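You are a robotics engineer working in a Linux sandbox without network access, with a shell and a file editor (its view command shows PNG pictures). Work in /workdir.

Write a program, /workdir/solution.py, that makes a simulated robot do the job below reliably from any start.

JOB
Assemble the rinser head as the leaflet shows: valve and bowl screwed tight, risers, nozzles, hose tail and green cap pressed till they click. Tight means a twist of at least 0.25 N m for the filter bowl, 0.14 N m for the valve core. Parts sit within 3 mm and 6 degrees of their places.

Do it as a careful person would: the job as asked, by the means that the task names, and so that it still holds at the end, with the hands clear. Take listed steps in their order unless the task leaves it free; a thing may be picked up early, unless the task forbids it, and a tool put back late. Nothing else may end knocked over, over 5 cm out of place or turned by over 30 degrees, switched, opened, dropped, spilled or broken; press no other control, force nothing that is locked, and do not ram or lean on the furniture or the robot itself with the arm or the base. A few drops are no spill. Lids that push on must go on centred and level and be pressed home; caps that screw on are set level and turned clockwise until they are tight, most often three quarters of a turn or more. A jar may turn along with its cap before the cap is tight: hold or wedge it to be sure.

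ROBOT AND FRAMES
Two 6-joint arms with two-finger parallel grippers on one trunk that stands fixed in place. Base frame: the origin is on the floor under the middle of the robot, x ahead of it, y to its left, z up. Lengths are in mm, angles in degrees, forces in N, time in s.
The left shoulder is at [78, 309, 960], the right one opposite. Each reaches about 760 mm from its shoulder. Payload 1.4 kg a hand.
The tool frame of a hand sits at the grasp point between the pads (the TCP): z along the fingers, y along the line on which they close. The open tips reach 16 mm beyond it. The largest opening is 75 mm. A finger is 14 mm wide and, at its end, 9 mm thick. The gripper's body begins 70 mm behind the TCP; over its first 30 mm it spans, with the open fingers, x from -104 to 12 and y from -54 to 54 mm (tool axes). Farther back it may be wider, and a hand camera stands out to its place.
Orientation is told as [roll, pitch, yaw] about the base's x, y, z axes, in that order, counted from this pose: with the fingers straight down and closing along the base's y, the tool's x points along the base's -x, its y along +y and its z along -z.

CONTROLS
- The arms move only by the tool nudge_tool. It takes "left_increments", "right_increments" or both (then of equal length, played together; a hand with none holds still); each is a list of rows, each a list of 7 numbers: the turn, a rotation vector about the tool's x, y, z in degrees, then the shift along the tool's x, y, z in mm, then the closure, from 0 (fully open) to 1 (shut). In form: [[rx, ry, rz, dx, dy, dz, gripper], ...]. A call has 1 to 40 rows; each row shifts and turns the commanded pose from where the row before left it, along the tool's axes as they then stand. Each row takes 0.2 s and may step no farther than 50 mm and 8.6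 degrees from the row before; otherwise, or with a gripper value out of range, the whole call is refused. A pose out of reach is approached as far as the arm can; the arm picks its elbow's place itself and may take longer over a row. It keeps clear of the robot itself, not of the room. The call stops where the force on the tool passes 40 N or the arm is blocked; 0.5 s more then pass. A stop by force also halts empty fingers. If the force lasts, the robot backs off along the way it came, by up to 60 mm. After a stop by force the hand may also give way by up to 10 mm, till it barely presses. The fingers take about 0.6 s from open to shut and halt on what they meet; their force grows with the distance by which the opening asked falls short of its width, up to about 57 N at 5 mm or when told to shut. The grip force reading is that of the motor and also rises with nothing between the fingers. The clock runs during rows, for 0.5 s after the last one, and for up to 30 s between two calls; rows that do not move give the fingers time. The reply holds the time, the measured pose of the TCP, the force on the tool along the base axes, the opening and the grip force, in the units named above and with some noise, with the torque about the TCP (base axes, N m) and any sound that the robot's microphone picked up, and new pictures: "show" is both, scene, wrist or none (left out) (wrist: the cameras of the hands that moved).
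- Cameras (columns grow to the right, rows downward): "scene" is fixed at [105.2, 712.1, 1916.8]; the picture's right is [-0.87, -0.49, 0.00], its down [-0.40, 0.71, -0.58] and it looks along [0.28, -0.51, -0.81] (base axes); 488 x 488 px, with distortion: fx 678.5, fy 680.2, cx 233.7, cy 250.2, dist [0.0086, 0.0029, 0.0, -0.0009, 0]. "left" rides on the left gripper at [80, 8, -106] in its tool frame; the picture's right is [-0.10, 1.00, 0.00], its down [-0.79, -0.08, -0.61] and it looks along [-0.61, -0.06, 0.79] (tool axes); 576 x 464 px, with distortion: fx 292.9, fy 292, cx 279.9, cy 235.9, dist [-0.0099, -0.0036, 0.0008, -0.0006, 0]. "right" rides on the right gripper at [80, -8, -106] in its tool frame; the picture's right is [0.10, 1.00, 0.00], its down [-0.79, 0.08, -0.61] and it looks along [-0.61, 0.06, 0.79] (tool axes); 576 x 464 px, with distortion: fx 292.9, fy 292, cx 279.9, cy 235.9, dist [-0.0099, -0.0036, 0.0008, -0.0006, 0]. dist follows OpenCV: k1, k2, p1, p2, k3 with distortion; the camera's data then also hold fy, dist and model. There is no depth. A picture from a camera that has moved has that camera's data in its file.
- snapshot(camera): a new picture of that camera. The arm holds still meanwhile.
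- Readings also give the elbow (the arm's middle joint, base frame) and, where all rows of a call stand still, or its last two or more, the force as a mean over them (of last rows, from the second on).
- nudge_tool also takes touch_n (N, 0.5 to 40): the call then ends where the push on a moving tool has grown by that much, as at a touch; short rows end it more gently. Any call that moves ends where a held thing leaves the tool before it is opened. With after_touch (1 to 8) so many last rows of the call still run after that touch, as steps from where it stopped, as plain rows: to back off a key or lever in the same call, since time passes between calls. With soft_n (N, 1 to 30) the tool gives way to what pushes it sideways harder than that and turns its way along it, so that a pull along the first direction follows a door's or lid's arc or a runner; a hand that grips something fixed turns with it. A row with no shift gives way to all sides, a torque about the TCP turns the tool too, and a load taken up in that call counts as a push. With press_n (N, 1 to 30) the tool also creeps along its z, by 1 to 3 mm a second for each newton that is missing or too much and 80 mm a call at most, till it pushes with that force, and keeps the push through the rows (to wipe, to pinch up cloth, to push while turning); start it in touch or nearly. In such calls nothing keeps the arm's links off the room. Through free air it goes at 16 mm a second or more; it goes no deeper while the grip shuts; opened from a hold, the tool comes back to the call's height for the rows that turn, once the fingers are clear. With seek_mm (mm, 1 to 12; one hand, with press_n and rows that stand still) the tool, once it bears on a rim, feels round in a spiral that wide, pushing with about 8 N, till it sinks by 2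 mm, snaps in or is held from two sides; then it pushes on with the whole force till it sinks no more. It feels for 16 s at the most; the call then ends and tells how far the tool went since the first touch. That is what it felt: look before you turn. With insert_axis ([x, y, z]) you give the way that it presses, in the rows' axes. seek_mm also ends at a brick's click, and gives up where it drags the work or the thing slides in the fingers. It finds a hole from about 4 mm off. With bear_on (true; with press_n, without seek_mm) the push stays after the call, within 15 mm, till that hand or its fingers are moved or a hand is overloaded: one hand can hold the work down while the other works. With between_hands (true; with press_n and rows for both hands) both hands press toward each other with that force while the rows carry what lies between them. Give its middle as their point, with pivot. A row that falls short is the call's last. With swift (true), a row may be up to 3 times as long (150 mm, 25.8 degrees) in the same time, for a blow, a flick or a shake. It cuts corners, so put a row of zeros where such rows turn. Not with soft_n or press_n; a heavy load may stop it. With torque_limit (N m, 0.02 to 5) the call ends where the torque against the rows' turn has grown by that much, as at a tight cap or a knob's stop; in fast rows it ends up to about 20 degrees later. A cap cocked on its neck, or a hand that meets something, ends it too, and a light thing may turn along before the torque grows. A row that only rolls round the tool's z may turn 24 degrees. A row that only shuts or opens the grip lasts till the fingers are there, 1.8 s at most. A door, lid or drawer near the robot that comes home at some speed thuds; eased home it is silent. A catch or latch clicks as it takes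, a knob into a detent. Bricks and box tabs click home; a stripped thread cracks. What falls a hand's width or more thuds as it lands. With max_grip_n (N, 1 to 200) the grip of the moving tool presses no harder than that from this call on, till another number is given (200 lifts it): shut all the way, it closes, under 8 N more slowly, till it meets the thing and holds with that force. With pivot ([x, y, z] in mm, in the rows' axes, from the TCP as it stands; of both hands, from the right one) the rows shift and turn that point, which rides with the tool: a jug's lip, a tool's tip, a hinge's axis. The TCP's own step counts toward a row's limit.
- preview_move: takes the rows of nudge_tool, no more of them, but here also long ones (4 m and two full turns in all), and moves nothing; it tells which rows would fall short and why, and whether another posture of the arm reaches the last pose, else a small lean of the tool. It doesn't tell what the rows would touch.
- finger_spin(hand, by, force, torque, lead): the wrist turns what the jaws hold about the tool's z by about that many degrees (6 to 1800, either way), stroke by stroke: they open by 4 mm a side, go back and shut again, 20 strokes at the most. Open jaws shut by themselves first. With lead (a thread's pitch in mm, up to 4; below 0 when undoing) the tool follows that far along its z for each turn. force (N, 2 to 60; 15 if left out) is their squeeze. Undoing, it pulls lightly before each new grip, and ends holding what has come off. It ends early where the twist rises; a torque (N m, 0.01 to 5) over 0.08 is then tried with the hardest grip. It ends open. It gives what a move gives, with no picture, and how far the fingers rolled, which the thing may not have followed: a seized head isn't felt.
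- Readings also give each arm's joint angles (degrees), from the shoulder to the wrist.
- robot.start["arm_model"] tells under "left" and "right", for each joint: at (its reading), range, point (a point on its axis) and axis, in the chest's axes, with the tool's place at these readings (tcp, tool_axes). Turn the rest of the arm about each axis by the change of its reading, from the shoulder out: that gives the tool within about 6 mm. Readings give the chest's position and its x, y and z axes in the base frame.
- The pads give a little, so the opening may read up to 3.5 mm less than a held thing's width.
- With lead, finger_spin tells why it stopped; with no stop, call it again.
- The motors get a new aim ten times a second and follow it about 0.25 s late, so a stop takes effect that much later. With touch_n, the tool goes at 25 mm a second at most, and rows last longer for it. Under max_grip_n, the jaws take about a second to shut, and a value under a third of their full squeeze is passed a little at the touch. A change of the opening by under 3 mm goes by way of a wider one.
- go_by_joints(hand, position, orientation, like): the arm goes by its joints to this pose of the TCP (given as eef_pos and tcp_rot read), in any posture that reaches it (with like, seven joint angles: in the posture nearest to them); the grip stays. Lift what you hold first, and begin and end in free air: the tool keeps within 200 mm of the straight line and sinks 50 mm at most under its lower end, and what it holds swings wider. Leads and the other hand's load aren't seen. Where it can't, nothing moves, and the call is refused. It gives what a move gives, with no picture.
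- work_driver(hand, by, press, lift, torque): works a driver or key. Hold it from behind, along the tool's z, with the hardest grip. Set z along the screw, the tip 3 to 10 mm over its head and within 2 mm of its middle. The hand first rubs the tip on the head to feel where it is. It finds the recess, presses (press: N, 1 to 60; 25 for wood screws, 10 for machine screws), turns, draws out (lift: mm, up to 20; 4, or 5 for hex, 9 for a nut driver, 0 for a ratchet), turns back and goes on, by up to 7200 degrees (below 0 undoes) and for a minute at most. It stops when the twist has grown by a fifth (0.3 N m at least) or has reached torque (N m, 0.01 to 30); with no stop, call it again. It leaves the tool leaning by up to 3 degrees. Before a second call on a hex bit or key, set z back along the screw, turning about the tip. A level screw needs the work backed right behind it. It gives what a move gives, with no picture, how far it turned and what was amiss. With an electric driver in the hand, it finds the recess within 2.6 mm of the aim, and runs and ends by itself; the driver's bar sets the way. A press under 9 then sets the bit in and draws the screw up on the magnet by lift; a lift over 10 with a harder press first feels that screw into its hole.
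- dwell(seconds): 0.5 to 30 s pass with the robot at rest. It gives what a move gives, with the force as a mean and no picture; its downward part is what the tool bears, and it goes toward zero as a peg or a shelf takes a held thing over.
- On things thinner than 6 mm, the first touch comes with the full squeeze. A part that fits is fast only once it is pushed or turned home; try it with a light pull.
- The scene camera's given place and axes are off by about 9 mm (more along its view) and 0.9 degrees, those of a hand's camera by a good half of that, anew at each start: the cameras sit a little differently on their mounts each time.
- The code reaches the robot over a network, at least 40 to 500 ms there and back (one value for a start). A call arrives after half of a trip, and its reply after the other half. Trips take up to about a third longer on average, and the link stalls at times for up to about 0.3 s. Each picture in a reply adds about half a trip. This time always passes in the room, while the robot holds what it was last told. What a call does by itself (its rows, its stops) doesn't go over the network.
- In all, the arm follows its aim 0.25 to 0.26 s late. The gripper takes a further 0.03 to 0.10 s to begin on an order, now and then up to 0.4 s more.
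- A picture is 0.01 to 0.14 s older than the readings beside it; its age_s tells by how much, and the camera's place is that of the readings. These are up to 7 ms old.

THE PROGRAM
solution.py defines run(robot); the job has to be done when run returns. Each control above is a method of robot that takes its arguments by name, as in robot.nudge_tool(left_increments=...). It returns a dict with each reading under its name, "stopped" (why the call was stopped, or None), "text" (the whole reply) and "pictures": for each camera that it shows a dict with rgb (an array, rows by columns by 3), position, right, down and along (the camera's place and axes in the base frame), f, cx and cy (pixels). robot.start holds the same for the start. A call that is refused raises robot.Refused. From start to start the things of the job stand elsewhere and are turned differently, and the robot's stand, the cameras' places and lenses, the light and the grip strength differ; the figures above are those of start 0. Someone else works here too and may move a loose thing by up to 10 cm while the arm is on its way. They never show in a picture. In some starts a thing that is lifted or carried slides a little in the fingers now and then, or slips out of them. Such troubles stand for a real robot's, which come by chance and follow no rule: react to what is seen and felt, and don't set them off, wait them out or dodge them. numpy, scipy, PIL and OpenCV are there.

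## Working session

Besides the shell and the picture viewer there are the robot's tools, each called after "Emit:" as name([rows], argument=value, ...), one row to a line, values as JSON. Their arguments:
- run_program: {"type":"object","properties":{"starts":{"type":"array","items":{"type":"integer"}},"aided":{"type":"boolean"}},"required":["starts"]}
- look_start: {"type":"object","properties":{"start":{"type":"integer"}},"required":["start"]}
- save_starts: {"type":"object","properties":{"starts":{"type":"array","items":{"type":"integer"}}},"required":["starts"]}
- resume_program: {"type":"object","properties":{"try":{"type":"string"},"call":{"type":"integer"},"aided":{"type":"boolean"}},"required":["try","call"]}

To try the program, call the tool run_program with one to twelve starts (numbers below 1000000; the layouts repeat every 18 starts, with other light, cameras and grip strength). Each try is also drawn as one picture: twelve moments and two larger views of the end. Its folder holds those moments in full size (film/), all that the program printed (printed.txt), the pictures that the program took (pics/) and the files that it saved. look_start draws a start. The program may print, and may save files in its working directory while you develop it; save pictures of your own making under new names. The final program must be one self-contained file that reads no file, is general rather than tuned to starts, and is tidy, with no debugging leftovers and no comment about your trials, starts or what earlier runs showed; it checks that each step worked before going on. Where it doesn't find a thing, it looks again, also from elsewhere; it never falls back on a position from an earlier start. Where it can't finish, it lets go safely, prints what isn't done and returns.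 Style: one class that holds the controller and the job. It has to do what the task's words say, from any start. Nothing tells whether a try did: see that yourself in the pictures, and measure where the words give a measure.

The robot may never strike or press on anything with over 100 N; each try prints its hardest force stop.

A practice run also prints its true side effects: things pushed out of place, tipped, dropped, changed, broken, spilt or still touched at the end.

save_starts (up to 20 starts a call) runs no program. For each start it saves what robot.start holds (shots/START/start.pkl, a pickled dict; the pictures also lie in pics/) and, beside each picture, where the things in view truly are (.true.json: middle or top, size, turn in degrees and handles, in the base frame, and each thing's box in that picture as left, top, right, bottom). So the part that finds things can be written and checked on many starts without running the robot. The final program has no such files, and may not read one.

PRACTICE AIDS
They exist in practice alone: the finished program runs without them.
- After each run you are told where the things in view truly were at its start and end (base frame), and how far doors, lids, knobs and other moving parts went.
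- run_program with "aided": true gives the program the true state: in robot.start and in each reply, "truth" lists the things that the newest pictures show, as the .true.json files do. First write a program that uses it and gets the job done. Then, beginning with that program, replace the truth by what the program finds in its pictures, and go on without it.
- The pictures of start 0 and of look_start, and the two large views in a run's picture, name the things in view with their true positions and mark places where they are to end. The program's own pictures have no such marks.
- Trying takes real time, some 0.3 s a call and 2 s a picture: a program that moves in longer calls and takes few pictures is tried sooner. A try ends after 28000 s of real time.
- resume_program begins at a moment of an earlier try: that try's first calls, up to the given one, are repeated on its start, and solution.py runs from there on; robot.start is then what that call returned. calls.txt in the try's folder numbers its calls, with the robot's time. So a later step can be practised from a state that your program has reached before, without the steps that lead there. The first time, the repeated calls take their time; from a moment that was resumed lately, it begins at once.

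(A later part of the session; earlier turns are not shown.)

```bash
cd /workdir; cat src/f_motion.py; cat dev/exp.py dev/exp_now.py dev/harness.py dev/boot.py dev/brief.sh
```

```text
    # ------------------------------------------------------------ moving

    def motors_for(self, hand, poses):
        """The motors' angles that truly put the tool at these poses."""
        q = inverse(hand, frame(-self.error[hand][6:9]) @ inv(self.fix[hand]) @ poses) - self.error[hand][:6]
        return 2 * q - bent(q, 0)

    def pose_at(self, hand, q):
        return self.fix[hand] @ true_forward(hand, bent(q, 0), self.error[hand])

    def play(self, hand, aims, **options):
        """Sends the arm's aim through these poses; returns why it stopped, if it did."""
        rows, last = [], self.aim[hand]
        for aim in aims:
            step = untwist(inv(last) @ aim)
            count = int(max(norm(step[:3]) / 48, norm(step[3:]) / 8.4)) + 1
            for between in [last @ twist(step * k / count) for k in range(1, count + 1)]:
                row = untwist(inv(last) @ between)
                rows.append(([*map(float, np.roll(row, 3)), 1 - self.gap[hand] / FULL_GAP], between))
                last = between
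        while rows:
            chunk, rows = rows[:40], rows[40:]
            chosen = {name: value for name, value in options.items() if name != "show" or not rows}
            self.reading = self.robot.nudge_tool(**{hand + "_increments": [row for row, _ in chunk]}, **chosen)
            self.aim[hand] = chunk[-1][1]
            sounds = sounds_in(self.reading["text"])
            self.clicks += sounds.count("snap") - sounds.count("pop")
            if self.reading["stopped"]:
                self.aim[hand] = self.tool_reading(hand)
                self.posture[hand] = self.anchor[hand] = self.joints(hand)
            self.check_hold(hand)
            if self.reading["stopped"]:
                return self.reading["stopped"]
        return None

    def check_hold(self, hand):
        part = self.held[hand]
        if part and self.reading[hand + "_finger_gap"] < 0.4 * part.width:
            self.held[hand] = None
            if part.seat is None:
                part.pose, part.lost = self.rested(part.kind, self.tool(hand) @ part.in_hand), True
            raise Setback(f"the {part.kind} slipped out of the fingers")

    def follow(self, hand, path, loads=0.0, **options):
        """Moves the joints along a path of angles, each one aimed ahead by what friction and loads hold it back."""
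        aims = []
        for q, load in zip(np.add(path, self.bias[hand]), loads * np.ones(np.shape(path))):
            moves = np.abs(q - self.anchor[hand]) > 0.1
            self.sense[hand] = np.where(moves, np.sign(q - self.anchor[hand]), self.sense[hand])
            self.anchor[hand] = np.where(moves, q, self.anchor[hand])
            aims.append(forward(hand, q + load + self.sense[hand] * (JOINT_LAG + BACKLASH)))
        self.posture[hand] = path[-1]
        return self.play(hand, aims + aims[-1:], **options)

    def slide(self, hand, goal, step=12, **options):
        """Moves the tool to a pose nearby, by so many mm a row."""
        return self.follow(hand, self.sweep(hand, [self.posture[hand], self.raised(hand, goal, 0)], step), **options)

    def steering(self, hand, point):
        """Joint angles per mm that shift a point of the tool, mostly by elbow and wrist, which stick least."""
        slopes = slopes_of(lambda change: apply(forward(hand, self.posture[hand] + change), point), 6)[1]
        weighted = slopes * [1e-3, 1e-3, 1, 1, 1, 1e-3]
        return weighted.T @ inv(slopes @ weighted.T + 0.02 * np.eye(3))

    def learn(self, hand, point, meant, share=0.8):
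        """Makes up from now on for a share of what a point of the tool has missed its place by."""
        miss = meant - apply(self.tool(hand), point)
        if norm(miss) > 25 or norm(miss) > 10 and norm(self.reading[hand + "_ft_force"]) > 8:
            raise Setback(f"the {hand} hand met something")
        self.bias[hand] = np.clip(self.bias[hand] + share * self.steering(hand, point) @ miss, -3, 3)
        return miss

    def approach(self, hand, goal, way, heights, **options):
        """Comes toward a pose along a way through free air, in steps that each make up for the last one's miss."""
        point = self.held[hand].in_hand[:3, 3] if self.held[hand] else np.zeros(3)
        for height in heights:
            pose = frame(way * height) @ goal
            if self.slide(hand, pose, 7, **(options if height == heights[-1] else {})):
                raise Setback(f"the {hand} hand met something")
            self.learn(hand, point, apply(pose, point))

    def load(self, hand, point, force):
        """How far to aim the joints ahead to push down with a force at a point of the tool."""
        q = self.joints(hand)
        return -force * slopes_of(lambda change: apply(forward(hand, q + change), point), 6)[1][2] / STIFFNESS

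    def push(self, hand, point, forces, rows=3, **options):
        """Takes the push at a point of the tool from one force to another, with nothing sideways."""
        q = self.motors_for(hand, self.tool(hand))
        self.posture[hand], self.anchor[hand], self.bias[hand] = q, q + USUAL_BIAS, USUAL_BIAS
        loads = np.outer(np.linspace(*forces, rows + 1)[1:], self.load(hand, point, 1.0))
        return self.play(hand, [forward(hand, q + USUAL_BIAS + load) for load in loads], **options)

    def sweep(self, hand, stations, step):
        """Joint angles through some postures, the tool moving by about so many mm a row."""
        path = []
        for start, goal in zip(stations, stations[1:]):
            poses = [forward(hand, start + (goal - start) * share) for share in np.linspace(0, 1, 7)]
            ways = [untwist(inv(a) @ b) for a, b in zip(poses, poses[1:])]
            count = int(6 * max(max(norm(way[:3]), 5.5 * norm(way[3:])) for way in ways) / step) + 1
            path += [start + (goal - start) * k / count for k in range(1, count + 1)]

    def travel(self, hand, goal, **options):
        """Takes the tool to a pose by the lowest way that clears everything, with the other arm parked."""
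        other = HANDS[1 - HANDS.index(hand)]
        if goal is not PARK[hand] and norm(self.tool(other)[:3, 3] - PARK[other][:3, 3]) > 60:
            self.travel(other, PARK[other])
        self.fix[hand], self.bias[hand] = np.eye(4), USUAL_BIAS
        part, start = self.held[hand], self.tool(hand)
        points, needs = hand_at(max(self.reading[hand + "_finger_gap"], self.gap[hand]) + 10), HAND[:, 3]
        if part:
            points = np.vstack([points, apply(part.in_hand, CORNERS[part.kind][::4])])
            needs = np.r_[needs, np.zeros(len(points) - len(needs))]
        relief, ways = self.relief([part]), []
        ends = min(12, room_on(relief, np.array([start, goal]), points, needs).min() - 1)
        for level in (0, *range(830, 1011, 30)):
            stations = [self.raised(hand, start, max(level - start[2, 3], 0)), self.raised(hand, goal, max(level - goal[2, 3], 0))]
            path = self.sweep(hand, [self.posture[hand], *stations, self.raised(hand, goal, 0)], 28 if part else 42)
            room = room_on(relief, np.array([self.pose_at(hand, q) for q in self.sweep(hand, stations, 15)]), points, needs)
            ways.append((min(room.min(), 14 if level else ends), path))
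            if room.min() >= (14 if level else max(ends, 5)):
                ways = ways[-1:]
                break
        stop = self.follow(hand, max(ways, key=lambda way: way[0])[1], **options)
        if stop:
            raise Setback(f"the {hand} arm was stopped on its way ({stop})")

    def raised(self, hand, pose, by):
        """Joint angles for a pose raised by so much, and drawn toward the shoulder if it has to be."""
        inward = unit((SHOULDER[hand] - pose[:3, 3]) * [1, 1, 0])
        for back in (0, 10, 25, 50):
            q = self.motors_for(hand, frame(Z * by + inward * back) @ pose)
            if joint_margin(q) > -3:
                return q
        return np.clip(q, JOINT_LOW, JOINT_HIGH) if np.isfinite(q).all() else self.joints(hand)

    def set_gap(self, hand, gap, **options):
        self.gap[hand] = float(np.clip(gap, 0, FULL_GAP))
        self.play(hand, [self.aim[hand]] * 2, **options)

    def picture(self, hand):
        """A developed view from a hand's camera, from the last reply if that holds one."""
        if hand not in (self.reading.get("pictures") or {}):
            self.play(hand, [self.aim[hand]], show="wrist")
        return self.develop(self.raw_view(hand))

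    def survey(self):
        """Looks over the bench with both hands, and learns their calibration from it."""
        views = []
        for hand in HANDS:
            self.travel(hand, PARK[hand])
        for hand in HANDS:
            for x, y, z, azimuth, lean in SURVEY:
                self.travel(hand, tool_pose((x, -y * SIDE[hand], z), -azimuth * SIDE[hand], lean), show="wrist")
                views.append(self.raw_view(hand))
        for hand in HANDS:
            self.know_camera([view for view in views if view.hand == hand])
        self.calibrate([self.develop(view) for view in views])
        return views

START=int(os.getcwd().split('start')[-1].split('_')[0])
def tru(J,kind,near):
    T=[t for t in J.robot.last.get('truth') or [] if KIND.get(t['name'])==kind]
    if not T: return None
    return min(T,key=lambda t:norm(near-np.array(t['centre'])))
def say(J,part,label,*more):
    t=tru(J,part.kind,middle_of(part)); M=tru(J,'manifold',np.zeros(3))
    if t is None: return log('  ##',label,part.kind,middle_of(part).round(1),*more)
    c=np.array(t['centre'])
    rel=(apply(inv(upright(M)),c)-Z*(DECK+HEIGHT[part.kind]/2)).round(1) if M and norm(c-M['centre'])<170 else ''
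    log('  ##',label,part.kind,'err',(middle_of(part)-c).round(1),'tilt %.1f/%d'%(angle_between(part.pose[:3,2],Z),t['tilt']),'yaw',t['yaw'],rel,*more)
class Dev(RinserAssembly):
    def picture(s,hand):
        s._v=super().picture(hand); return s._v
    def take_bearings(s,view,kinds=LANDMARKS):
        a=s.tool(view.hand)[:3,3]; ok=super().take_bearings(view,kinds); log('  bearings',ok,(s.tool(view.hand)[:3,3]-a).round(1))
        if not ok and len(kinds)==1: save_view(s,view,[('manifold',s.landmarks['manifold'].pose)],'nobear')
        return ok
    def track(s,part,view):
        a=middle_of(part); c=super().track(part,view); say(s,part,'track',(middle_of(part)-a).round(1),'same' if c is not None else 'LOST' if part.lost else 'OTHER')
        save_view(s,view,[(part.kind,part.pose)],'look '+part.kind); return c
    def see_in_hand(s,view):
        p=s.held[view.hand]; b=p.in_hand; f=super().see_in_hand(view); d=untwist(p.in_hand@inv(b))
        say(s,p,'held','d',d[[0,1,2,4]].round(1),'q %.2f s %.2f'%(f.quality,f.score)); save_view(s,view,[(p.kind,p.pose)],'held '+p.kind); return f
    def see_seat(s,view,step):
        P=super().see_seat(view,step); M=s.landmarks['manifold'].pose
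        if P is not M: log('  seat',(apply(inv(M)@P,step.place)-step.place).round(1))
        return P
    def see_fitted(s,part,view):
        r=super().see_fitted(part,view); say(s,part,'FITTED','rise',r and round(r,1),'clicks',s.clicks); save_view(s,view,[(part.kind,part.pose)],'fitted '+part.kind); return r
    def notice_gaps(s,view):
        super().notice_gaps(view)
        for p in s.parts:
            if p.lost: say(s,p,'GAP')
    def next_move(s,step):
        m=super().next_move(step); d=lambda T:f"{np.degrees(np.arccos(-T[2,2]*.999999))*np.sign(T[2,0]):.0f}"
        log('MOVE',m.part.kind,m.hand,'final' if m.final else 'to %s'%m.place[:3,3].round(),d(m.pick),'>',d(m.place@m.grasp.pose),'cost %.0f'%m.cost,'t',s.reading['time_s']); return m
    def line_up(s,hand,step):
        s._l=super().line_up(hand,step); s._step=step; s._dips=[]; return s._l
    def foot(s,hand):
        if s.held[hand] and hasattr(s,'_l'): return ((s.tool(hand)@s.held[hand].in_hand)[:3,3]-s._l[:3,3]-Z*s._step.mouth).round(1)
    def dip(s,hand,level,steering,spot,depths):
        super().dip(hand,level,steering,spot,depths); s._dips.append(('r' if depths[1]<0 else '')+str((s.foot(hand)-spot).round(1)).replace('  ',' ')+('@%s'%spot[:2] if spot.any() else ''))
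    def enter(s,hand,step):
        try: super().enter(hand,step)
        finally: log('  ENTER',step.kind,'tries',sum(d[0]!='r' for d in getattr(s,'_dips',[])),*getattr(s,'_dips',[])[:9],'end',s.foot(hand))
    def press(s,hand,clicks,most,point=None):
        n=s.robot.n; super().press(hand,clicks,most,point); log('  press',9+5*(s.robot.n-n-2),s.foot(hand),'clicks',s.clicks,'/',clicks)
    def poke(s,part,most):
        log('POKE',part.kind,part.seat[0],most); super().poke(part,most)
    def stroke_for(s,part):
        r=super().stroke_for(part); log('STROKE',r[0],len(r[2])*6,'lean',angle_between(-r[2][0][:3,2],Z).round(),r[1].pose[:3,3]); return r
    def stroke(s,hand,tools,strains):
        n=s.robot.n; off=(s.tool(hand)-tools[0])[:3,3].round(1); r=super().stroke(hand,tools,strains); log('  stroke',s.held[hand].turned,'off',off,'calls',s.robot.n-n,np.round(strains,2),r); return r
    def advance(s,step):
        try: return super().advance(step)
        except Setback as e: log('SETBACK',e,'|',' '.join(f.name for f in traceback.extract_tb(e.__traceback__)[2:])); raise
    def look_for(s,kind,near=None):
        log('LOOKFOR',kind,near); super().look_for(kind,near); say(s,s.parts[-1],'found')
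    def __getstate__(s): return {}
def begin(robot):
    J=Dev(robot); robot.verbose=0
    if restore(J) is None:
        views=J.survey()
        for kind,count in PARTS.items(): J.parts+=J.search(kind,views,count)
        log('FOUND',len(J.parts),[(p.kind,round(angle_between(p.pose[:3,2],Z))) for p in J.parts if p.pose[2,2]<.999])
        for s in J.sightings: slim(s.view,{})
        J.sightings=[]; mark(J,'survey',views=views); del views
    else:
        for p in J.fitted(): p.step=next(t for t in LEAFLET if t.kind==p.kind and norm(t.place-p.step.place)<1e-6)
    return J
def mark(J,name,**extra):
    J.play('right',[J.aim['right']]); J.__dict__.pop('_v',0); checkpoint(J,name,**extra)
exec(open('/workdir/dev/exp_now.py').read())
def experiment(robot):
    J=begin(robot)
    try:
        for i,step in enumerate(LEAFLET):
            if any(p.step is step and (step.manner!='screw' or p.tight) for p in J.fitted()): continue
            J.carry_out(step); mark(J,f'step {i}')
    except Setback as e: log('GAVE UP',e)
    J.finish(); log('END clicks',J.clicks,'t',J.reading['time_s'])
exec(open('/workdir/dev/boot.py').read())
import builtins,traceback,copy
_log=open('log.txt','a')
def log(*a): builtins.print(*a,file=_log,flush=True)
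STD=('eef_pos','tcp_rot','ft_force','mean force','wrist_torque','finger_gap','finger_force','joint angles','elbow','joints allow','chest ','time_s','stops so far')
class Proxy:
    def __init__(s,robot): s.r=robot; s.start=robot.start; s.Refused=robot.Refused; s.n=0; s.J=None; s.truth={}; s.note(robot.start); s.last=robot.start; s.verbose=1
    def note(s,r):
        for t in r.get('truth') or []: pass
        if r.get('truth'): s.seen=r['truth']
    def __getattr__(s,name):
        f=getattr(s.r,name)
        def call(**k):
            r=f(**k); s.n+=1; s.note(r)
            h=k.get('hand') or ('left' if 'left_increments' in k else 'right')
            if name=='preview_move': log(f'[{s.n}] preview',r['text']); return r
            s.last=r; fn=sys._getframe(1); chain=[]
            while fn and len(chain)<4:
                if fn.f_code.co_name not in('play','follow','call','run','<module>'): chain.append(fn.f_code.co_name)
                fn=fn.f_back
            ex=[l for l in r['text'].split('\n') if l.strip() and not any(x in l[:25] for x in STD) and not l.startswith('truth')]
            opts={a:b for a,b in k.items() if not a.endswith('increments') and a not in('hand','show')}
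            rows=len(k.get(h+'_increments',[]))
            if s.verbose or (r['stopped'] and 'torque' not in r['stopped']) or any('heard' in e for e in ex): log(f"[{s.n}] {r['time_s']} {'<'.join(chain[:2])} {h[0]}{rows} {opts or ''} F={r[h+'_ft_force']} g={r[h+'_finger_gap']}/{r[h+'_finger_force']}",*([e[:300] for e in ex] or [r['stopped'] or '']))
            return r
        return call
def keyof(r): return np.r_[r['time_s'],r['left_eef_pos'],r['right_eef_pos']]
def slim(o,seen):
    "drops big arrays from views"
    if isinstance(o,Record) and hasattr(o,'rgb') and id(o) not in seen:
        seen[id(o)]=(o,{k:o.__dict__.pop(k) for k in('colours','bench','clear','edges') if k in o.__dict__})
def checkpoint(J,name,**extra):
    seen={}
    for v in [s.view for s in J.sightings]+list(extra.get('views',[]))+list(getattr(J,'views',[])): slim(v,seen)
    d={k:v for k,v in J.__dict__.items() if k not in('robot','reading')}
    f=f'/workdir/cache/ck/{os.path.basename(os.getcwd())}_{J.robot.n}_{os.getpid()}'
    pickle.dump((d,extra,J.robot.n),open(f+'.pkl','wb')); np.save(f+'.npy',keyof(J.reading))
    for o,kept in seen.values(): o.__dict__.update(kept)
    log(f'CHECKPOINT {name} call {J.robot.n}')
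def restore(J):
    if J.reading['time_s']==0: return None
    fs=sorted(glob.glob('/workdir/cache/ck/*.npy'),key=lambda f:(norm(np.load(f)-keyof(J.reading)).round(1),-os.path.getmtime(f)))
    d,extra,n=pickle.load(open(fs[0][:-4]+'.pkl','rb')); log('RESTORED',fs[0],norm(np.load(fs[0])-keyof(J.reading)))
    J.__dict__.update(d); J.robot.n=n
    for v in getattr(J,'views',[]): e=v.eye; J.develop(v); v.eye=e; v.bench=over_bench(v,J.inland)
    return extra
def truth_pose(t):
    k=KIND[t['name']]
    if t['tilt']<1: return upright(t)
    return frame(t['centre'])@turn(Z*t['yaw'])@turn(Y*t['tilt'])@shift(z=-HEIGHT[k]/2)
_shots=[0]
def save_view(J,v,things=(),label='',z=1.5,box=None):
    _shots[0]+=1; name=f'{J.robot.n:04d}_{label}'.replace(' ','_')
    os.makedirs('my',exist_ok=True)
    cv2.imwrite(f'my/{name}.jpg',overlay(v,things,z,box,1.2,name)[...,::-1])
    d={k:x for k,x in v.__dict__.items() if k not in('colours','bench','clear','rgb','edges')}
    pickle.dump((d,cv2.imencode('.png',v.rgb)[1],list(things),J.mount(v.hand),J.cloth[v.hand],J.robot.last.get('truth')),open(f'my/{name}.pkl','wb'))
exec(open('/workdir/dev/exp.py').read())
def run(robot):
    t0=time.process_time()
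    try: experiment(Proxy(robot))
    except Exception: log(traceback.format_exc()); print('EXC')
    import resource; log('cpu',round(time.process_time()-t0),'rss',resource.getrusage(0).ru_maxrss//1024)
import sys,os; sys.path.insert(0,'/workdir/dev')
import pickle,time,glob
def assemble(): return ''.join(open(f).read() for f in sorted(glob.glob('/workdir/src/[a-z]_*.py')))
_src=assemble(); _fn=f'/tmp/rinser_{os.getpid()}.py'; open(_fn,'w').write(_src); exec(compile(_src,_fn,'exec'))
cv2.setNumThreads(1)
import vw
np.set_printoptions(precision=2,suppress=True,linewidth=200)
KIND={'rinser manifold':'manifold','bowl seal':'seal','filter cartridge':'cartridge','spray bar':'bar','filter bowl':'bowl','hose tail':'tail','valve core':'core','valve cap':'cap','riser pipe':'riser','spray nozzle':'nozzle','rinser parts board':'board'}
def runname(s): return f'00{6 if s<9 else 7}_start{s}'
def load(s):
    P=vw.pics(runname(s)); J=RinserAssembly(Record(start=P[0][3])); V=[]; T={}
    for i,c,p,r in P:
        if 'cmd' in r: J.aim={h:frame(*r['cmd'][h]) for h in HANDS}
        if c!='scene': J.reading=r; v=J.raw_view(c); v.tag=r.get('tag'); V.append(v)
        for t in r.get('truth',[]):
            if t['name'] in KIND and not any(k[0]==KIND[t['name']] and norm(np.subtract(k[1],t['centre']))<8 for k in T): T[KIND[t['name']],tuple(t['centre'])]=t
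    return J,V,[dict(t,kind=k[0]) for k,t in T.items()]
def overlay(v,things,z=2,box=None,gain=1,label=None):
    im=cv2.resize(np.clip(v.rgb*float(gain),0,255).astype(np.uint8),None,fx=z,fy=z,interpolation=cv2.INTER_CUBIC)
    for kind,pose in things:
        pts=outline(SHAPES[kind],(inv(pose)@v.eye)[:3,3])[0]
        for u in pixels_of(v,apply(pose,pts)):
            if np.abs(u).max()<2000: cv2.circle(im,tuple(np.round((u+.5)*z-.5).astype(int)),1 if z>1.5 else 0,(255,0,255),-1)
    if box is not None:
        c,w=box; u=np.round((pixels_of(v,c)+.5)*z).astype(int); im=cv2.getRectSubPix(im,(int(w*z),int(w*z)),(float(u[0]),float(u[1])))
    im=np.ascontiguousarray(im[::-1,::-1])
    if label is not None: cv2.putText(im,str(label),(3,12),0,0.45,(80,255,80),1)
    return im
def pmap(f,items):
    import multiprocessing as mp
    with mp.get_context('fork').Pool(2) as p: return p.map(f,items,1)
def upright(t): return planar(*t['centre'][:2],t['foot_top_z'][0],t['yaw'])
def tcache(s): return pickle.load(open(f'/workdir/cache/t{s}.pkl','rb'))
PAINT=dict(cloth=(60,45,60),wood=(150,120,80),grey=(110,120,130),blue=(40,100,255),brass=(255,120,0),steel=(255,0,255),black=(0,0,0),white=(255,255,255),yellow=(255,255,0),red=(255,0,0),glass=(0,200,200),green=(0,220,0),brown=(70,30,0),navy=(0,0,120))
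def painted(v): return np.clip(np.tensordot(v.colours/255,np.array([PAINT[n] for n in COLOUR],float),(0,0))*(.4+.6*v.clear[...,None]),0,255).astype(np.uint8)[::-1,::-1]
def load_shot(f,colours=False):
    d,png,things,mount,cloth,truth=pickle.load(open(f,'rb')); v=Record(**d); v.rgb=cv2.imdecode(png,1); v.clear=clear_of_gripper(v,mount); v.mount=mount; v.truth=truth
    if colours: v.colours=colour_shares(v.rgb,cloth); v.bench=over_bench(v,None); v.edges=edge_field(v.rgb)
    return v,things
#!/bin/bash
# usage: brief.sh RUNPREFIX [pattern]
for d in /workdir/runs/$1*; do echo "== $(basename $d)"; grep -E "${2:-SETBACK|GAVE|END|LOOKFOR|POKE|Error|Traceback|FOUND|GAP|thud|crack|stopped}" $d/log.txt | sed 's/ g=[0-9./]* / /' | cut -c1-${3:-150} | head -${4:-14}; echo -n "tries:"; grep ENTER $d/log.txt | awk '{printf " %s%s",substr($2,1,3),$4}'; echo; done
```

```bash
cd /workdir; cat src/c_grasps.py src/g_plan.py
```

```text
# ---------------------------------------------------------------- the hand's shape, and the ways to hold a part

FULL_GAP = 75.0
LEAST_SPARE = 4.0  # between an open finger and the part
PARK = {hand: tool_pose((270, -470 * SIDE[hand], 1000), 0) for hand in HANDS}


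def box_points(low, high, step):
    """Points over the faces of a box."""
    spans = [np.linspace(a, b, int(np.ceil((b - a) / step)) + 1) for a, b in zip(low, high)]
    points = np.stack(np.meshgrid(*spans), -1).reshape(-1, 3)
    return points[((points == low) | (points == high)).any(1)]


def hand_points():
    """Points on the shut hand in the tool's frame: x, y, z, the room that each needs, and its finger's side."""
    rows = []
    for z in (16, 9, 1, -8, -18, -30, -43, -57):
        back, thick = np.interp(-z, [-16, 0, 33, 70], [-6, -16, -46, -78]), np.interp(-z, [-16, 14, 52], [6, 10, 22])
        rows += [(x, side * y, z, np.interp(-z, [-16, 0, 30], [0, 1, 4]), side)
                 for x in np.linspace(back, 7, int((7 - back) / 11) + 2) for y in (0, thick) for side in (1, -1)]
    body = np.vstack([box_points((-104, -56, -100), (12, 56, -70), 15), box_points((66, -20, -124), (94, 20, -92), 16),
                      box_points((12, -12, -150), (70, 12, -110), 24), box_points((-90, -46, -215), (2, 46, -125), 46)])
    return np.vstack([rows, np.c_[body, np.tile([6, 0], (len(body), 1))]])


HAND = hand_points()


def hand_at(gap):
    return HAND[:, :3] + HAND[:, 4:] * Y * gap / 2


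# Where a part is pinched: height on its axis, width there, and how much less good than the best place that is.
PINCHES = {"riser": ((46, 16, 0), (32, 16, 1)), "nozzle": ((13.5, 18, 0),), "cartridge": ((45, 30, 0), (30, 30, 1)),
           "bowl": ((46, 48, 0), (32, 48, 1)), "core": ((23, 25, 0),), "cap": ((14, 34, 0),),
           "tail": ((21, 20, 0), (36, 12, 2)), "seal": ((2, 48, 0),)}


def grasps_of(kind):
    """The ways to hold a part: the tool's pose in the part's frame, the width, a cost, and if it can be fitted so."""
    grasps, body = [], HAND[HAND[:, 2] < -60, :3]

    def add(pose, width, cost, fits, depths):
        for depth in depths:
            tool = pose @ shift(z=-depth)
            if distance_to(SHAPES[kind], apply(tool, body)).min() > 8:
                grasps.append(Record(pose=tool, width=width, fits=fits, cost=cost + 0.08 * depth + max(depth - 11, 0)))

    if kind == "bar":
        for along, lean, tip in itertools.product(range(-75, 76, 25), range(-30, 51, 10), range(-28, 29, 7)):
            pose = shift(along, 0, 15) @ turn(X * tip) @ tool_pose((0, 0, 0), 0, lean)
            cost = abs(along) / 30 + (lean / 35) ** 2 + abs(tip) / 4
            add(pose, 26 + abs(tip) / 5, cost, tip == along == 0, (8, 12) if tip else (3, 8))
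        return grasps
    depths = {"seal": (11, 14), "nozzle": (4, 8, 11, 12.5)}.get(kind, (3, 7, 11))
    for (height, width, cost), lean in itertools.product(PINCHES[kind], np.arange(-180, 180, 7.5)):
        steep = min(abs(lean), 180 - abs(lean)) if kind == "seal" else 0
        add(tool_pose((0, 0, height), 0, lean), width, cost + (steep / 20) ** 2, True, depths)
    if kind not in ("seal", "cap"):
        add(shift(z=HEIGHT[kind] / 2) @ turn(X * 90), HEIGHT[kind], 3, False, (3, 7, 11))
    return grasps


GRASPS = {kind: grasps_of(kind) for kind in PARTS}


def any_pinches(part):
    """Ways to take a part from above just as it lies, good only for moving it."""
    grasps, middle = [], middle_of(part)
    for azimuth, lean, depth in itertools.product(range(0, 360, 15), range(-30, 46, 15), (7, 11)):
        tool = inv(part.pose) @ tool_pose(middle, azimuth, lean)
        across = apply(inv(tool), CORNERS[part.kind])[:, 1]
        if np.ptp(across) < FULL_GAP - 10:
            grasps.append(Record(pose=tool @ shift(0, (across.min() + across.max()) / 2, -depth), width=np.ptp(across),
                                 fits=False, cost=np.ptp(across) / 5 + 0.08 * depth))
    return grasps


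def centred(in_hand, grasp):
    """A part's pose in the tool's frame, once the shutting fingers have centred it and turned it square to them."""
    miss = untwist(in_hand @ grasp.pose)
    return twist(miss * [1, 0, 1, 0, 1, 0]) @ inv(grasp.pose)


def spins_of(kind, pose):
    """The part's pose, turned about its own axis in every way that looks the same."""
    if kind == "bar":
        return np.array([pose, pose @ turn(Z * 180)])
    level = np.degrees(np.arctan2(pose[2, 1], pose[2, 0])) if abs(pose[2, 2]) < 0.99 else -heading(pose[:, 0])
    return np.array([pose @ turn(Z * (level + spin)) for spin in range(0, 360, 10)])


def turns_of(kind, pose):
    """The part's pose, turned about the vertical as far as it keeps to the same patch of floor."""
    middle = apply(pose, Z * HEIGHT[kind] / 2)
    yaws = range(0, 360, 15 if kind != "bar" and abs(pose[2, 2]) > 0.9 else 180)
    return np.array([frame(middle) @ turn(Z * yaw) @ frame(-middle) @ pose for yaw in yaws])


def seat(kind, at, foot, mouth, manner, slack=0.0, twist_needed=0.0):
    """Where a part goes on the manifold: the heights over the deck of its foot there, and of what it enters.

    The fingers may let go of it by the slack short of that.
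    """
    return Record(kind=kind, place=np.array([*at, DECK + foot]), mouth=DECK + mouth, manner=manner, slack=slack,
                  twist_needed=twist_needed)


LEAFLET = (*(seat("riser", port, -12.6, 1.8, "click") for port in RISER_PORTS),
           seat("bar", (0, 46), 35.4, 47.4, "rest"),
           *(seat("nozzle", (x, 46), 53.6, 61.4, "click", 1.5) for x in sorted(BAR_HOLES, key=abs, reverse=True)),
           seat("seal", NECK, 0, 11, "rest", 5),
           seat("cartridge", NECK, -0.6, 14.4, "rest"),
           seat("bowl", NECK, 7.4, 11, "screw", twist_needed=0.25),
           seat("core", VALVE_BOSS, -4.6, 6.3, "screw", twist_needed=0.14),
           seat("cap", VALVE_BOSS, 21.9, 31.4, "click"),
           seat("tail", HOSE_PORT, -11.6, 1.8, "click"))
THREAD_DEPTH, THREAD_TURN = 4.0, 1150  # about how far the screwed parts sink, and over how many degrees
STROKE_STEP = 6
STIFF_FITS = ("nozzle", "cap")  # these have to be pushed from their mouths on
POKE_GAP = {"riser": 8.0, "tail": 4.0}  # the fingertips press on a tube's wall, not into its bore


def likely_misses(ahead, count=22):
    """Offsets at which to try a seat in turn, each the likeliest one left; sight errs most in the way ahead."""
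    span = np.arange(-7, 7.1, 0.5)
    spots = np.stack(np.meshgrid(span, span, 0.0), -1).reshape(-1, 3)
    along = spots @ unit(ahead * [1, 1, 0])
    belief = (1 + along ** 2 / 9 + (norm(spots, axis=1) ** 2 - along ** 2) / 5) ** -3
    catches = 0.9 / (1 + (norm(spots[:, None] - spots, axis=-1) / 1.4) ** 5)
    for _ in range(count):
        best = (catches @ belief).argmax()
        belief *= 1 - catches[best]
        yield spots[best]


# Where the left hand's camera looks from at first (x, y, z, azimuth, lean); the right one mirrors it.
SURVEY = ((330, 430, 1000, 0, 0), (500, 440, 990, 10, 22), (440, 430, 960, -80, -10), (430, 230, 960, -75, -5),
          (500, 170, 990, -20, 25), (340, 150, 1000, -15, 0), (430, 150, 960, 65, 0))

RELIEF_CORNER, RELIEF_CELL, RELIEF_RINGS = np.array([100.0, -700.0]), 2.0, (0, 4, 8, 16)


def heights_on(relief, points):
    """Heights under points, each the greatest within one of the rings; far below where nothing is known."""
    return sample(relief, (points[..., :2] - RELIEF_CORNER) / RELIEF_CELL, cv2.INTER_NEAREST)


def room_on(relief, poses, points, needs):
    """For each pose, by how much points that ride with it clear the relief, beyond what they need."""
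    placed = points.astype(np.float32) @ np.swapaxes(poses[:, :3, :3], 1, 2).astype(np.float32) + poses[:, None, :3, 3]
    over = placed[..., 2:] - heights_on(relief, placed)
    return (np.maximum(over, np.float32([-99, 1.5, 5, 10])).min(-1) - needs).min(-1)


def sounds_in(text):
    return [sound.strip() for line in re.findall(r"heard: (.*)", text) for sound in line.split(",")]


class Setback(Exception):
    """A step went otherwise than meant; the job looks again and tries anew."""


    # ------------------------------------------------------------ planning

    def relief(self, but=()):
        """A height map of the bench with its things and the leaflet's stand, widened by each ring."""
        xs = RELIEF_CORNER[0] + RELIEF_CELL * np.arange(380)
        heights = np.tile(np.clip(TABLE + 2 * (xs - BENCH[1, 0]), TABLE, 1010), (700, 1)).astype(np.float32)
        solids = []
        for thing in self.things(but):
            for solid in (s for s in SHAPES[thing.kind] if s.half[2] > 0):
                points = apply(thing.pose, hull_of(solid))
                solids.append((points[:, 2].max(), (points[:, :2] - RELIEF_CORNER) / RELIEF_CELL))
        for top, cells in sorted(solids, key=lambda solid: solid[0]):
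            cv2.fillConvexPoly(heights, cv2.convexHull(np.round(16 * cells).astype(np.int32)), float(top), shift=4)
        sizes = [2 * int(ring_size / RELIEF_CELL) + 1 for ring_size in RELIEF_RINGS]
        return np.dstack([cv2.dilate(heights, cv2.getStructuringElement(cv2.MORPH_ELLIPSE, (n, n))) for n in sizes])

    def hold_costs(self, hand, grasps, poses, relief, fitting=False, leeway=0.0):
        """For each grasp and each pose of a part, how awkward that is for the hand, and the tool's pose."""
        tools = poses @ np.array([grasp.pose for grasp in grasps])[:, None]
        q = self.motors_for(hand, tools)
        margin = np.minimum(joint_margin(q), joint_margin(self.motors_for(hand, shift(z=30) @ tools)) + 3)
        lean = np.degrees(np.arccos(np.clip(-tools[..., 2, 2], -1, 1)))
        tip = np.degrees(np.arcsin(np.clip(np.abs(tools[..., 2, 1]), 0, 1)))
        cost = (lean / 32) ** 2 + (tip / 12) ** 2 + (np.maximum(18 - margin, 0) / 9) ** 2 + (q[..., 5] / 120) ** 2
        cost += (np.maximum(tools[..., 2, 0], 0) / 0.4) ** 2 + fitting * ((lean / 16) ** 2 + (tip / 2) ** 2)
        cost[(margin < 2 - leeway) | (lean > 85) | (tip > 35)] = np.inf
        if fitting:
            cost[[not grasp.fits for grasp in grasps]] = np.inf
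        widths, aloft = np.array([grasp.width for grasp in grasps]), HAND[:, 2] < -5
        for width in np.unique(widths):
            for spare in (LEAST_SPARE, 0, 2 * LEAST_SPARE):
                mine, points = np.isfinite(cost) & (widths == width)[:, None], hand_at(min(width + 2 * spare, FULL_GAP))
                if mine.any() and spare == LEAST_SPARE:
                    room = room_on(relief, tools[mine], points, HAND[:, 3])
                    cost[mine] += np.where(room < -0.5 - leeway, np.inf, (np.maximum(4 - room, 0) / 2.5) ** 2)
                elif mine.any() and spare:
                    room = room_on(relief, tools[mine], points[aloft], HAND[aloft, 3])
                    cost[mine] += (np.clip(10 - room, 0, 12) / 6) ** 2
                elif mine.any():
                    cost[mine] += np.where(room_on(relief, tools[mine], points[~aloft], 0) < -0.5 - leeway, np.inf, 0)
        return cost, tools

    def holds(self, hand, grasps, poses, relief, fitting=False):
        """For each grasp of a part that may have any of these poses, the least cost and the tool's pose for it."""
        cost, tools = self.hold_costs(hand, grasps, poses, relief, fitting)
        best = np.arange(len(cost)), cost.argmin(1)
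        return cost[best], tools[best]

    def free_places(self, kind, stance, relief, away_from=None):
        """Poses in which a part could be put down so tilted, within both hands' reach where possible."""
        stance, lying = frame(axes=stance[:3, :3]), stance[2, 2] < 0.9
        grid = np.stack(np.meshgrid(np.arange(350, 600, 8.0), np.arange(-220, 221, 8.0), TABLE), -1).reshape(-1, 3)
        grid[:, 2] = self.floor_under(grid)
        far = np.max([norm((grid - SHOULDER[hand])[:, :2], axis=1) for hand in HANDS], 0)
        if away_from is not None:
            far += 4 * np.maximum(170 - norm((grid - away_from)[:, :2], axis=1), 0)
        places = []
        if kind == "seal" and "board" in self.landmarks:
            places = [self.rested(kind, self.landmarks["board"].pose @ shift(x, -78)) for x in (-110, -60, 60, 110)]
            places = [pose for pose in places if heights_on(relief, apply(pose, CORNERS[kind]))[:, 2].max() < pose[2, 3] + 1]
        for yaw in range(0, 180, 30) if kind == "bar" else range(0, 360, 45) if lying else (0,):
            axes = turn(Z * yaw) @ stance @ shift(z=-HEIGHT[kind] / 2)
            cover = apply(axes, CORNERS[kind][::3])
            if kind == "bar":
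                feet = apply(axes, CORNERS[kind][::3] * [0.4, 1, 1])
            else:
                feet = np.vstack([cover, cover + 7 * unit(cover * [1, 1, 0])])
            flat = np.abs(heights_on(relief, grid[:, None] + feet)[..., 0] - grid[:, 2:]).max(1) < 1
            above = heights_on(relief, grid[:, None] + cover) - grid[:, 2, None, None]
            crowd = heights_on(relief, grid[:, None] + (RADIUS[kind] + 22) * ring(12))[..., -1] - grid[:, 2:]
            inland = inland_at(self.inland, grid[:, None] + cover).min(1)
            cost = far + 3 * np.clip(crowd, 0, 40).mean(1) + 3 * np.maximum(110 - inland, 0)
            cost[~flat | (above[..., 2].max(1) > 1) | (inland < (25 if kind == "bar" else 60))] = np.inf
            for _ in range(1 if lying else 2 if kind == "bar" else 3):
                if np.isfinite(cost.min()):
                    spot = grid[cost.argmin()]
                    places.append(self.rested(kind, frame(spot) @ axes))
                    cost[norm(grid - spot, axis=1) < 60] = np.inf
        return places

    def seat_poses(self, step, manifold):
        """The poses in which a part may be let go of at its seat; a far bar has to come a little askew."""
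        pose = manifold @ frame(step.place + Z * step.slack)
        tips = (0, -2, 2, -4, 4, -6, 6) if step.kind == "bar" else (0,)
        return np.concatenate([spins_of(step.kind, pose @ turn(X * tip)) for tip in tips])

    def stop_at(self, grasps, poses, relief, fitting=False):
        """A place in a chain of moves, with each hand's holds there."""
        return Record(pose=poses[0], fitting=fitting, rest=np.inf, move=None,
                      holds={hand: self.holds(hand, grasps, poses, relief, fitting) for hand in HANDS})

    def link(self, part, grasps, start, goals):
        """Gives a stop the move to one of the goals that leaves the least cost to the end."""
        own = np.array([grasp.cost for grasp in grasps])
        for goal, hand in itertools.product(goals, HANDS):
            cost = own + start.holds[hand][0] + goal.holds[hand][0] + goal.rest + 6
            best = cost.argmin()
            if goal is not start and cost[best] < start.rest:
                start.rest, start.move = cost[best], Record(
                    part=part, hand=hand, grasp=grasps[best], pick=start.holds[hand][1][best], cost=cost[best],
                    place=goal.holds[hand][1][best] @ inv(grasps[best].pose), final=goal.fitting)

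    def move_toward(self, part, step, without=()):
        """The first move of the best chain of moves that takes a part to its seat by way of free places, or None."""
        relief, grasps = self.relief([part, *without]), GRASPS[part.kind]
        source = self.stop_at(grasps, spins_of(part.kind, part.pose), relief)
        if np.isinf([source.holds[hand][0] for hand in HANDS]).all():
            return None
        stops = [self.stop_at(grasps, self.seat_poses(step, self.landmarks["manifold"].pose), relief, True)]
        stops[0].rest = 0
        for lying, enough in ((None, 13), (False, 30), (True, np.inf)):
            if lying is not None and not (lying and part.kind in ("bar", "seal")):
                stops += [self.stop_at(grasps, spins_of(part.kind, pose), relief)
                          for pose in self.free_places(part.kind, turn(Y * 90 * lying), relief)]
            for start in [*stops[1:], *stops[1:], source]:
                self.link(part, grasps, start, stops)
            if source.rest < enough:
                break
        return source.move

    def move_aside(self, part, away_from):
        """The best move that takes a part, just as it lies, to a free place far enough from a point, or None."""
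        relief, grasps = self.relief([part]), any_pinches(part)
        stops = [self.stop_at(grasps, turns_of(part.kind, pose), relief)
                 for pose in self.free_places(part.kind, part.pose, relief, away_from)]
        for stop in stops:
            stop.rest = 0
        source = self.stop_at(grasps, part.pose[None], relief)
        self.link(part, grasps, source, stops)
        return source.move

    def next_move(self, step):
        """What to move next for a step of the leaflet: one of its parts, or else what is in the way of one."""
        mine = [part for part in self.loose() if part.kind == step.kind]
        mine.sort(key=lambda part: norm(middle_of(part)[:2] - SHOULDER["right"][:2]) + 300 * (part.pose[2, 2] < 0.9))
        for part in mine:
            move = self.move_toward(part, step)
            if move:
                return move
        for part in mine:
            near = sorted(self.loose(), key=lambda other: norm(middle_of(other) - middle_of(part)))[1:5]
            for group in [*([other] for other in near), near[:2], near]:
                if self.move_toward(part, step, group):
                    moves = (self.move_aside(other, middle_of(part)) for other in group)
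                    move = next(filter(None, moves), None)
                    if move:
                        return move
            move = self.move_aside(part, middle_of(part))
            if move:
                return move
        raise Setback(f"no grasp reaches the {step.kind}")
```

```bash
cd /workdir; cut -c1-210 runs/017_start3/log.txt | head -90
```

```text
FOUND 13 []
CHECKPOINT survey call 18
MOVE riser right final -38 > -38 cost 15 t 76.3
  bearings False [0. 0. 0.]
  ## track riser err [-3.2  2.7  1.1] tilt 0.0/0 yaw 156.0  [-2.5  1.4  1.9] same
  ## held riser err [-3.9  1.8  0.5] tilt 0.7/1 yaw 156.0  d [-0.3  0.  -0.4  0.3] q 0.79 s 1.41
  ## held riser err [-2.4  1.9  0.8] tilt 0.3/0 yaw 126.0 [-62.1  47.   22.4] d [-0.1 -0.  -0.   0. ] q 0.80 s 1.51
  bearings True [1.2 0.8 2. ]
  ## held riser err [-1.7  3.5  2.8] tilt 0.5/1 yaw 126.0 [-58.8  45.6   6.4] d [ 0.2  0.  -0.1 -0.1] q 0.87 s 1.52
  bearings True [ 0.1 -1.  -0.1]
  ENTER riser tries 22 r[-2.  4.2 4.5] r[1. 1.1 5. ] r[ 0.5 -0.3 4.4] [-0.3 0.7 0.8] [1.3 1.2 1.2]@[-1.5  0. ] [3.1 1.1 2.7]@[1.5 0. ] [3.5 1.9 2.6]@[ 0.  -1.5] [6. 2.3 3.1]@[0.  1.5] [2.5 1.9 1.7]@[-3.  0.] en
SETBACK the riser does not find its way in | fit enter enter
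  ## held riser err [-4.8  2.9  1.3] tilt 0.3/1 yaw 158.0  d [-0.1 -0.   0.1  0.2] q 0.65 s 1.40
  bearings True [ 3.4 -3.7  0.2]
MOVE riser right final 0 > 0 cost 7 t 190.4
  bearings True [ 1.  -3.   0.4]
  ## track riser err [-0.3 -0.2 -0.8] tilt 0.0/0 yaw 157.0  [ 0.1  2.1 -0.8] same
  ## held riser err [-1.   1.7 -0.8] tilt 1.2/1 yaw 158.0  d [ 1.  -0.   0.5 -0.7] q 0.87 s 1.67
  ## held riser err [-0.2  2.  -2.1] tilt 0.5/1 yaw -142.0 [-66.2  47.2  26.4] d [ 0.3  0.1 -0.3 -0. ] q 0.95 s 1.85
  bearings True [0.6 0.9 1.7]
  ## held riser err [ 0.5  2.4 -0.2] tilt 0.4/1 yaw -142.0 [-66.   46.2  12.4] d [ 0.  0. -0. -0.] q 0.95 s 1.86
  bearings True [-0.1  0.3 -0.1]
[74] 221.8 enter<enter r9  F=[2.1, 0.1, 3.4] g=14.9/52.0 heard: snap
  ENTER riser tries 1 r[-1.3 0.9 5. ] r[0.5 0.1 5.5] [ 0.5 0.5 -5.5] end [  1.    0.8 -15. ]
[77] 225.6 draw_back<release r6  F=[-0.4, 0.5, -1.9] g=35.7/0.0 heard: pop
  bearings True [-0.2 -2.6 -0.3]
  ## FITTED riser err [0.2 3.  0. ] tilt 0.0/0 yaw -141.0 [-60.   46.4 -12.6] rise -0.3 clicks 0
POKE riser -60.0 19
  bearings True [1.9 0.1 0.9]
[82] 235.2 slide<poke r6  F=[0.7, 0.5, 2.8] g=7.5/0.1 heard: snap
  press 9 None clicks 1 / 1
CHECKPOINT step 0 call 86
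MOVE riser left to [454.  -4. 749.] -8 > -8 cost 13 t 240.2
  bearings True [ 0.6 -1.5  1.1]
  ## track riser err [-0.1 -0.7  0.1] tilt 0.0/0 yaw 14.0  [ 0.8 -0.6  0.1] same
  ## held riser err [ 1.  -0.9 -0.7] tilt 1.2/0 yaw 14.0  d [ 0.7 -0.1  0.2 -1.1] q 0.94 s 1.88
  ## held riser err [ 0.8 -0.6 -0.9] tilt 0.2/1 yaw 23.0  d [-0.2  0.   0.2  0. ] q 0.86 s 1.78
  bearings True [-0.7  0.3 -0.3]
MOVE riser right final 0 > 0 cost 7 t 268.8
  bearings True [ 2.4 -4.4  0.4]
  ## track riser err [-0.2 -0.  -0.9] tilt 0.0/0 yaw 24.0  [-0.3  1.  -0.9] same
  ## held riser err [-0.3  0.2  0.3] tilt 2.9/3 yaw 24.0  d [-0.2  0.1  0.  -1.1] q 0.89 s 1.74
  ## held riser err [ 0.2  1.6 -1. ] tilt 0.3/1 yaw 43.0 [51.2 45.6 29.4] d [ 0.2  0.  -0.2  0. ] q 0.92 s 1.84
  bearings True [0.4 0.6 1.3]
  ## held riser err [ 0.2  2.5 -0.3] tilt 0.5/1 yaw 44.0 [53.4 45.  13.4] d [ 0. -0. -0.  0.] q 0.95 s 1.86
  bearings True [0.  0.6 0.2]
[116] 308.4 enter<enter r9  F=[4.0, -0.9, 4.7] g=14.9/51.9 heard: snap
  ENTER riser tries 1 r[0.2 2.3 7.2] r[ 0.6 -0.7 5.1] r[0.1 0.4 3.9] [ 0.6 -0.3 -8.2] end [  1.6  -0.3 -14.3]
  bearings True [-0.4 -2.4 -0.1]
  ## FITTED riser err [-0.1  2.3  0. ] tilt 0.0/0 yaw 43.0 [ 60.3  46.4 -12.6] rise 0.2 clicks 2
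CHECKPOINT step 1 call 120
MOVE bar left to [414.  44. 765.] -21 > 0 cost 35 t 313.4
  bearings False [0. 0. 0.]
  ## track bar err [-1.7  1.5 -1.6] tilt 0.0/0 yaw 88.0  [-1.6  1.7 -1.1] same
  ## held bar err [-4.1  0.2  3.3] tilt 1.6/19 yaw 90.0  d [-0.4  0.3  0.2  0.5] q 0.19 s 0.88
  ## held bar err [-4.1 -2.5  6.1] tilt 0.8/19 yaw 92.0  d [ 0.2  0.   0.1 -0.4] q 0.21 s 1.02
  bearings True [ 2.   1.3 -0.5]
MOVE bar right final -10 > -10 cost 8 t 342.1
  bearings True [ 1.9 -3.9 -0.6]
  ## track bar err [-0.4 -0.6 -0.2] tilt 0.0/0 yaw 91.0  [ 4.  -0.4  0.5] same
  ## held bar err [ 1.2 -2.3  0.1] tilt 0.4/1 yaw 91.0  d [ 1.4  0.1  0.1 -0.2] q 0.83 s 1.67
  ## held bar err [-0.7  1.8 -1.2] tilt 0.8/1 yaw -101.0 [-9.  46.1 69.4] d [ 0.2 -0.3 -0.4  0.2] q 0.86 s 1.54
  bearings True [ 0.9  1.2 -0.6]
  ## held bar err [-0.5  3.8 -2.7] tilt 0.8/2 yaw -102.0 [-6.8 45.5 59.4] d [-0.1 -0.   0.1 -0.1] q 0.89 s 1.49
  bearings True [ 0.6 -0.1  1.2]
  ENTER bar tries 22 r[-0.6 1.1 7. ] r[1.5 0.1 7.7] r[ 0.6 -0.9 5.5] r[-0.5 0.3 3.3] [-0.6 -0.7 -3.2] [ 1.9 -1.5 1.6]@[0.5 1.5] [ 1.9 -1.1 2.6]@[-0.5 -1.5] [ 2.7 -1.5 1.9]@[-1.5  0.5] [ 2.3 -1.4 2.3]@[ 1.5 -1. 
SETBACK the bar does not find its way in | fit enter enter
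  ## held bar err [-2.1  5.  -0.8] tilt 3.4/4 yaw 30.0  d [ 0.1  0.3 -0.2  0.4] q 0.88 s 1.36
  bearings False [0. 0. 0.]
MOVE bar right final -10 > -10 cost 8 t 473.0
  bearings True [ 1.3 -2.7  0.7]
  ## track bar err [-3.5  0.9 -1. ] tilt 0.0/0 yaw 29.0  [-0.  -2.2 -0.7] same
SETBACK the right hand met something | pick approach learn
MOVE bar right final -10 > -10 cost 8 t 476.8
  bearings False [0. 0. 0.]
  ## track bar err [-8.3  3.2 -0.9] tilt 0.0/0 yaw 28.0  [-3.7 -0.7  0.1] OTHER
MOVE bar right final -10 > -10 cost 8 t 478.1
  bearings False [0. 0. 0.]
  ## track bar err [-3.3  4.1 -0.5] tilt 0.0/0 yaw 28.0  [ 4.  -0.1  0.4] same
SETBACK the right hand met something | pick approach learn
MOVE bar right final -10 > -10 cost 8 t 483.2
  bearings False [0. 0. 0.]
  ## track bar err [-4.2  5.  -1.3] tilt 0.0/0 yaw 29.0  [-5.9 -2.1 -0.8] OTHER
MOVE bar right final -10 > -10 cost 8 t 484.8
  bearings False [0. 0. 0.]
  ## track bar err [-4.   5.4 -1. ] tilt 0.0/0 yaw 29.0  [-8.8 -0.5  0.3] OTHER
MOVE bar right final -10 > -10 cost 8 t 487.2
  bearings False [0. 0. 0.]
  ## track bar err [-4.   5.  -0.6] tilt 0.0/2 yaw 29.0  [-1.   0.6  0.4] same
SETBACK the right hand met something | pick approach learn
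```

```bash
cd /workdir; grep -A0 "ENTER" runs/017_start3/log.txt | cut -c1-420 | sed -n '1p;4p'; python dev/mysheet.py 017_start3 'look_bar|held_bar' 9 400 >/dev/null; ls runs/017_start3/my | tr '\n' ' ' | cut -c1-900; cat dev/mysheet.py
```

```text
  ENTER riser tries 22 r[-2.  4.2 4.5] r[1. 1.1 5. ] r[ 0.5 -0.3 4.4] [-0.3 0.7 0.8] [1.3 1.2 1.2]@[-1.5  0. ] [3.1 1.1 2.7]@[1.5 0. ] [3.5 1.9 2.6]@[ 0.  -1.5] [6. 2.3 3.1]@[0.  1.5] [2.5 1.9 1.7]@[-3.  0.] end [ 1.8  5.4 29.3]
--
0019_look_riser.jpg 0019_look_riser.pkl 0025_held_riser.jpg 0025_held_riser.pkl 0026_held_riser.jpg 0026_held_riser.pkl 0027_held_riser.jpg 0027_held_riser.pkl 0055_held_riser.jpg 0055_held_riser.pkl 0061_look_riser.jpg 0061_look_riser.pkl 0067_held_riser.jpg 0067_held_riser.pkl 0068_held_riser.jpg 0068_held_riser.pkl 0069_held_riser.jpg 0069_held_riser.pkl 0077_fitted_riser.jpg 0077_fitted_riser.pkl 0088_look_riser.jpg 0088_look_riser.pkl 0094_held_riser.jpg 0094_held_riser.pkl 0095_held_riser.jpg 0095_held_riser.pkl 0102_look_riser.jpg 0102_look_riser.pkl 0108_held_riser.jpg 0108_held_riser.pkl 0109_held_riser.jpg 0109_held_riser.pkl 0110_held_riser.jpg 0110_held_riser.pkl 0119_fitted_riser.jpg 0119_fitted_riser.pkl 0122_look_bar.jpg 0122_look_bar.pkl 0128_held_bar.jpg 0128_held_bar.pkl 0129_held_bar.jpg 0129_held_bar.pkl 0136_look_bar.jpg 0136_look_bar.pkl 0142_held_bar.jpg 0142_held_
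"usage: mysheet.py RUN pattern [n] : sheet of crops of my shots, with and without overlay"
exec(open('/workdir/dev/boot.py').read())
import re
def sheet_of(files,name,w=130,z=2.4,n=4,plain=True):
    ims=[]
    for f in files:
        v,things=load_shot(f); k,P=things[0]; c=apply(P,Z*HEIGHT[k]/2); lab=f.split('/')[-3][-7:]+' '+os.path.basename(f)[:-4]
        if plain: ims.append(overlay(v,[],z,(c,w),1.3,lab))
        ims.append(overlay(v,things,z,(c,w),1.3,None if plain else lab))
    vw.sheet(ims,n,name)
if __name__=='__main__':
    a=sys.argv[1:]; files=[f for f in sorted(glob.glob(f'/workdir/runs/{a[0]}/my/*.pkl')) if re.search(a[1],f)][:int(a[2]) if len(a)>2 else 6]
    sheet_of(files,'a',*( [int(a[3]),312/int(a[3])] if len(a)>3 else []))
```

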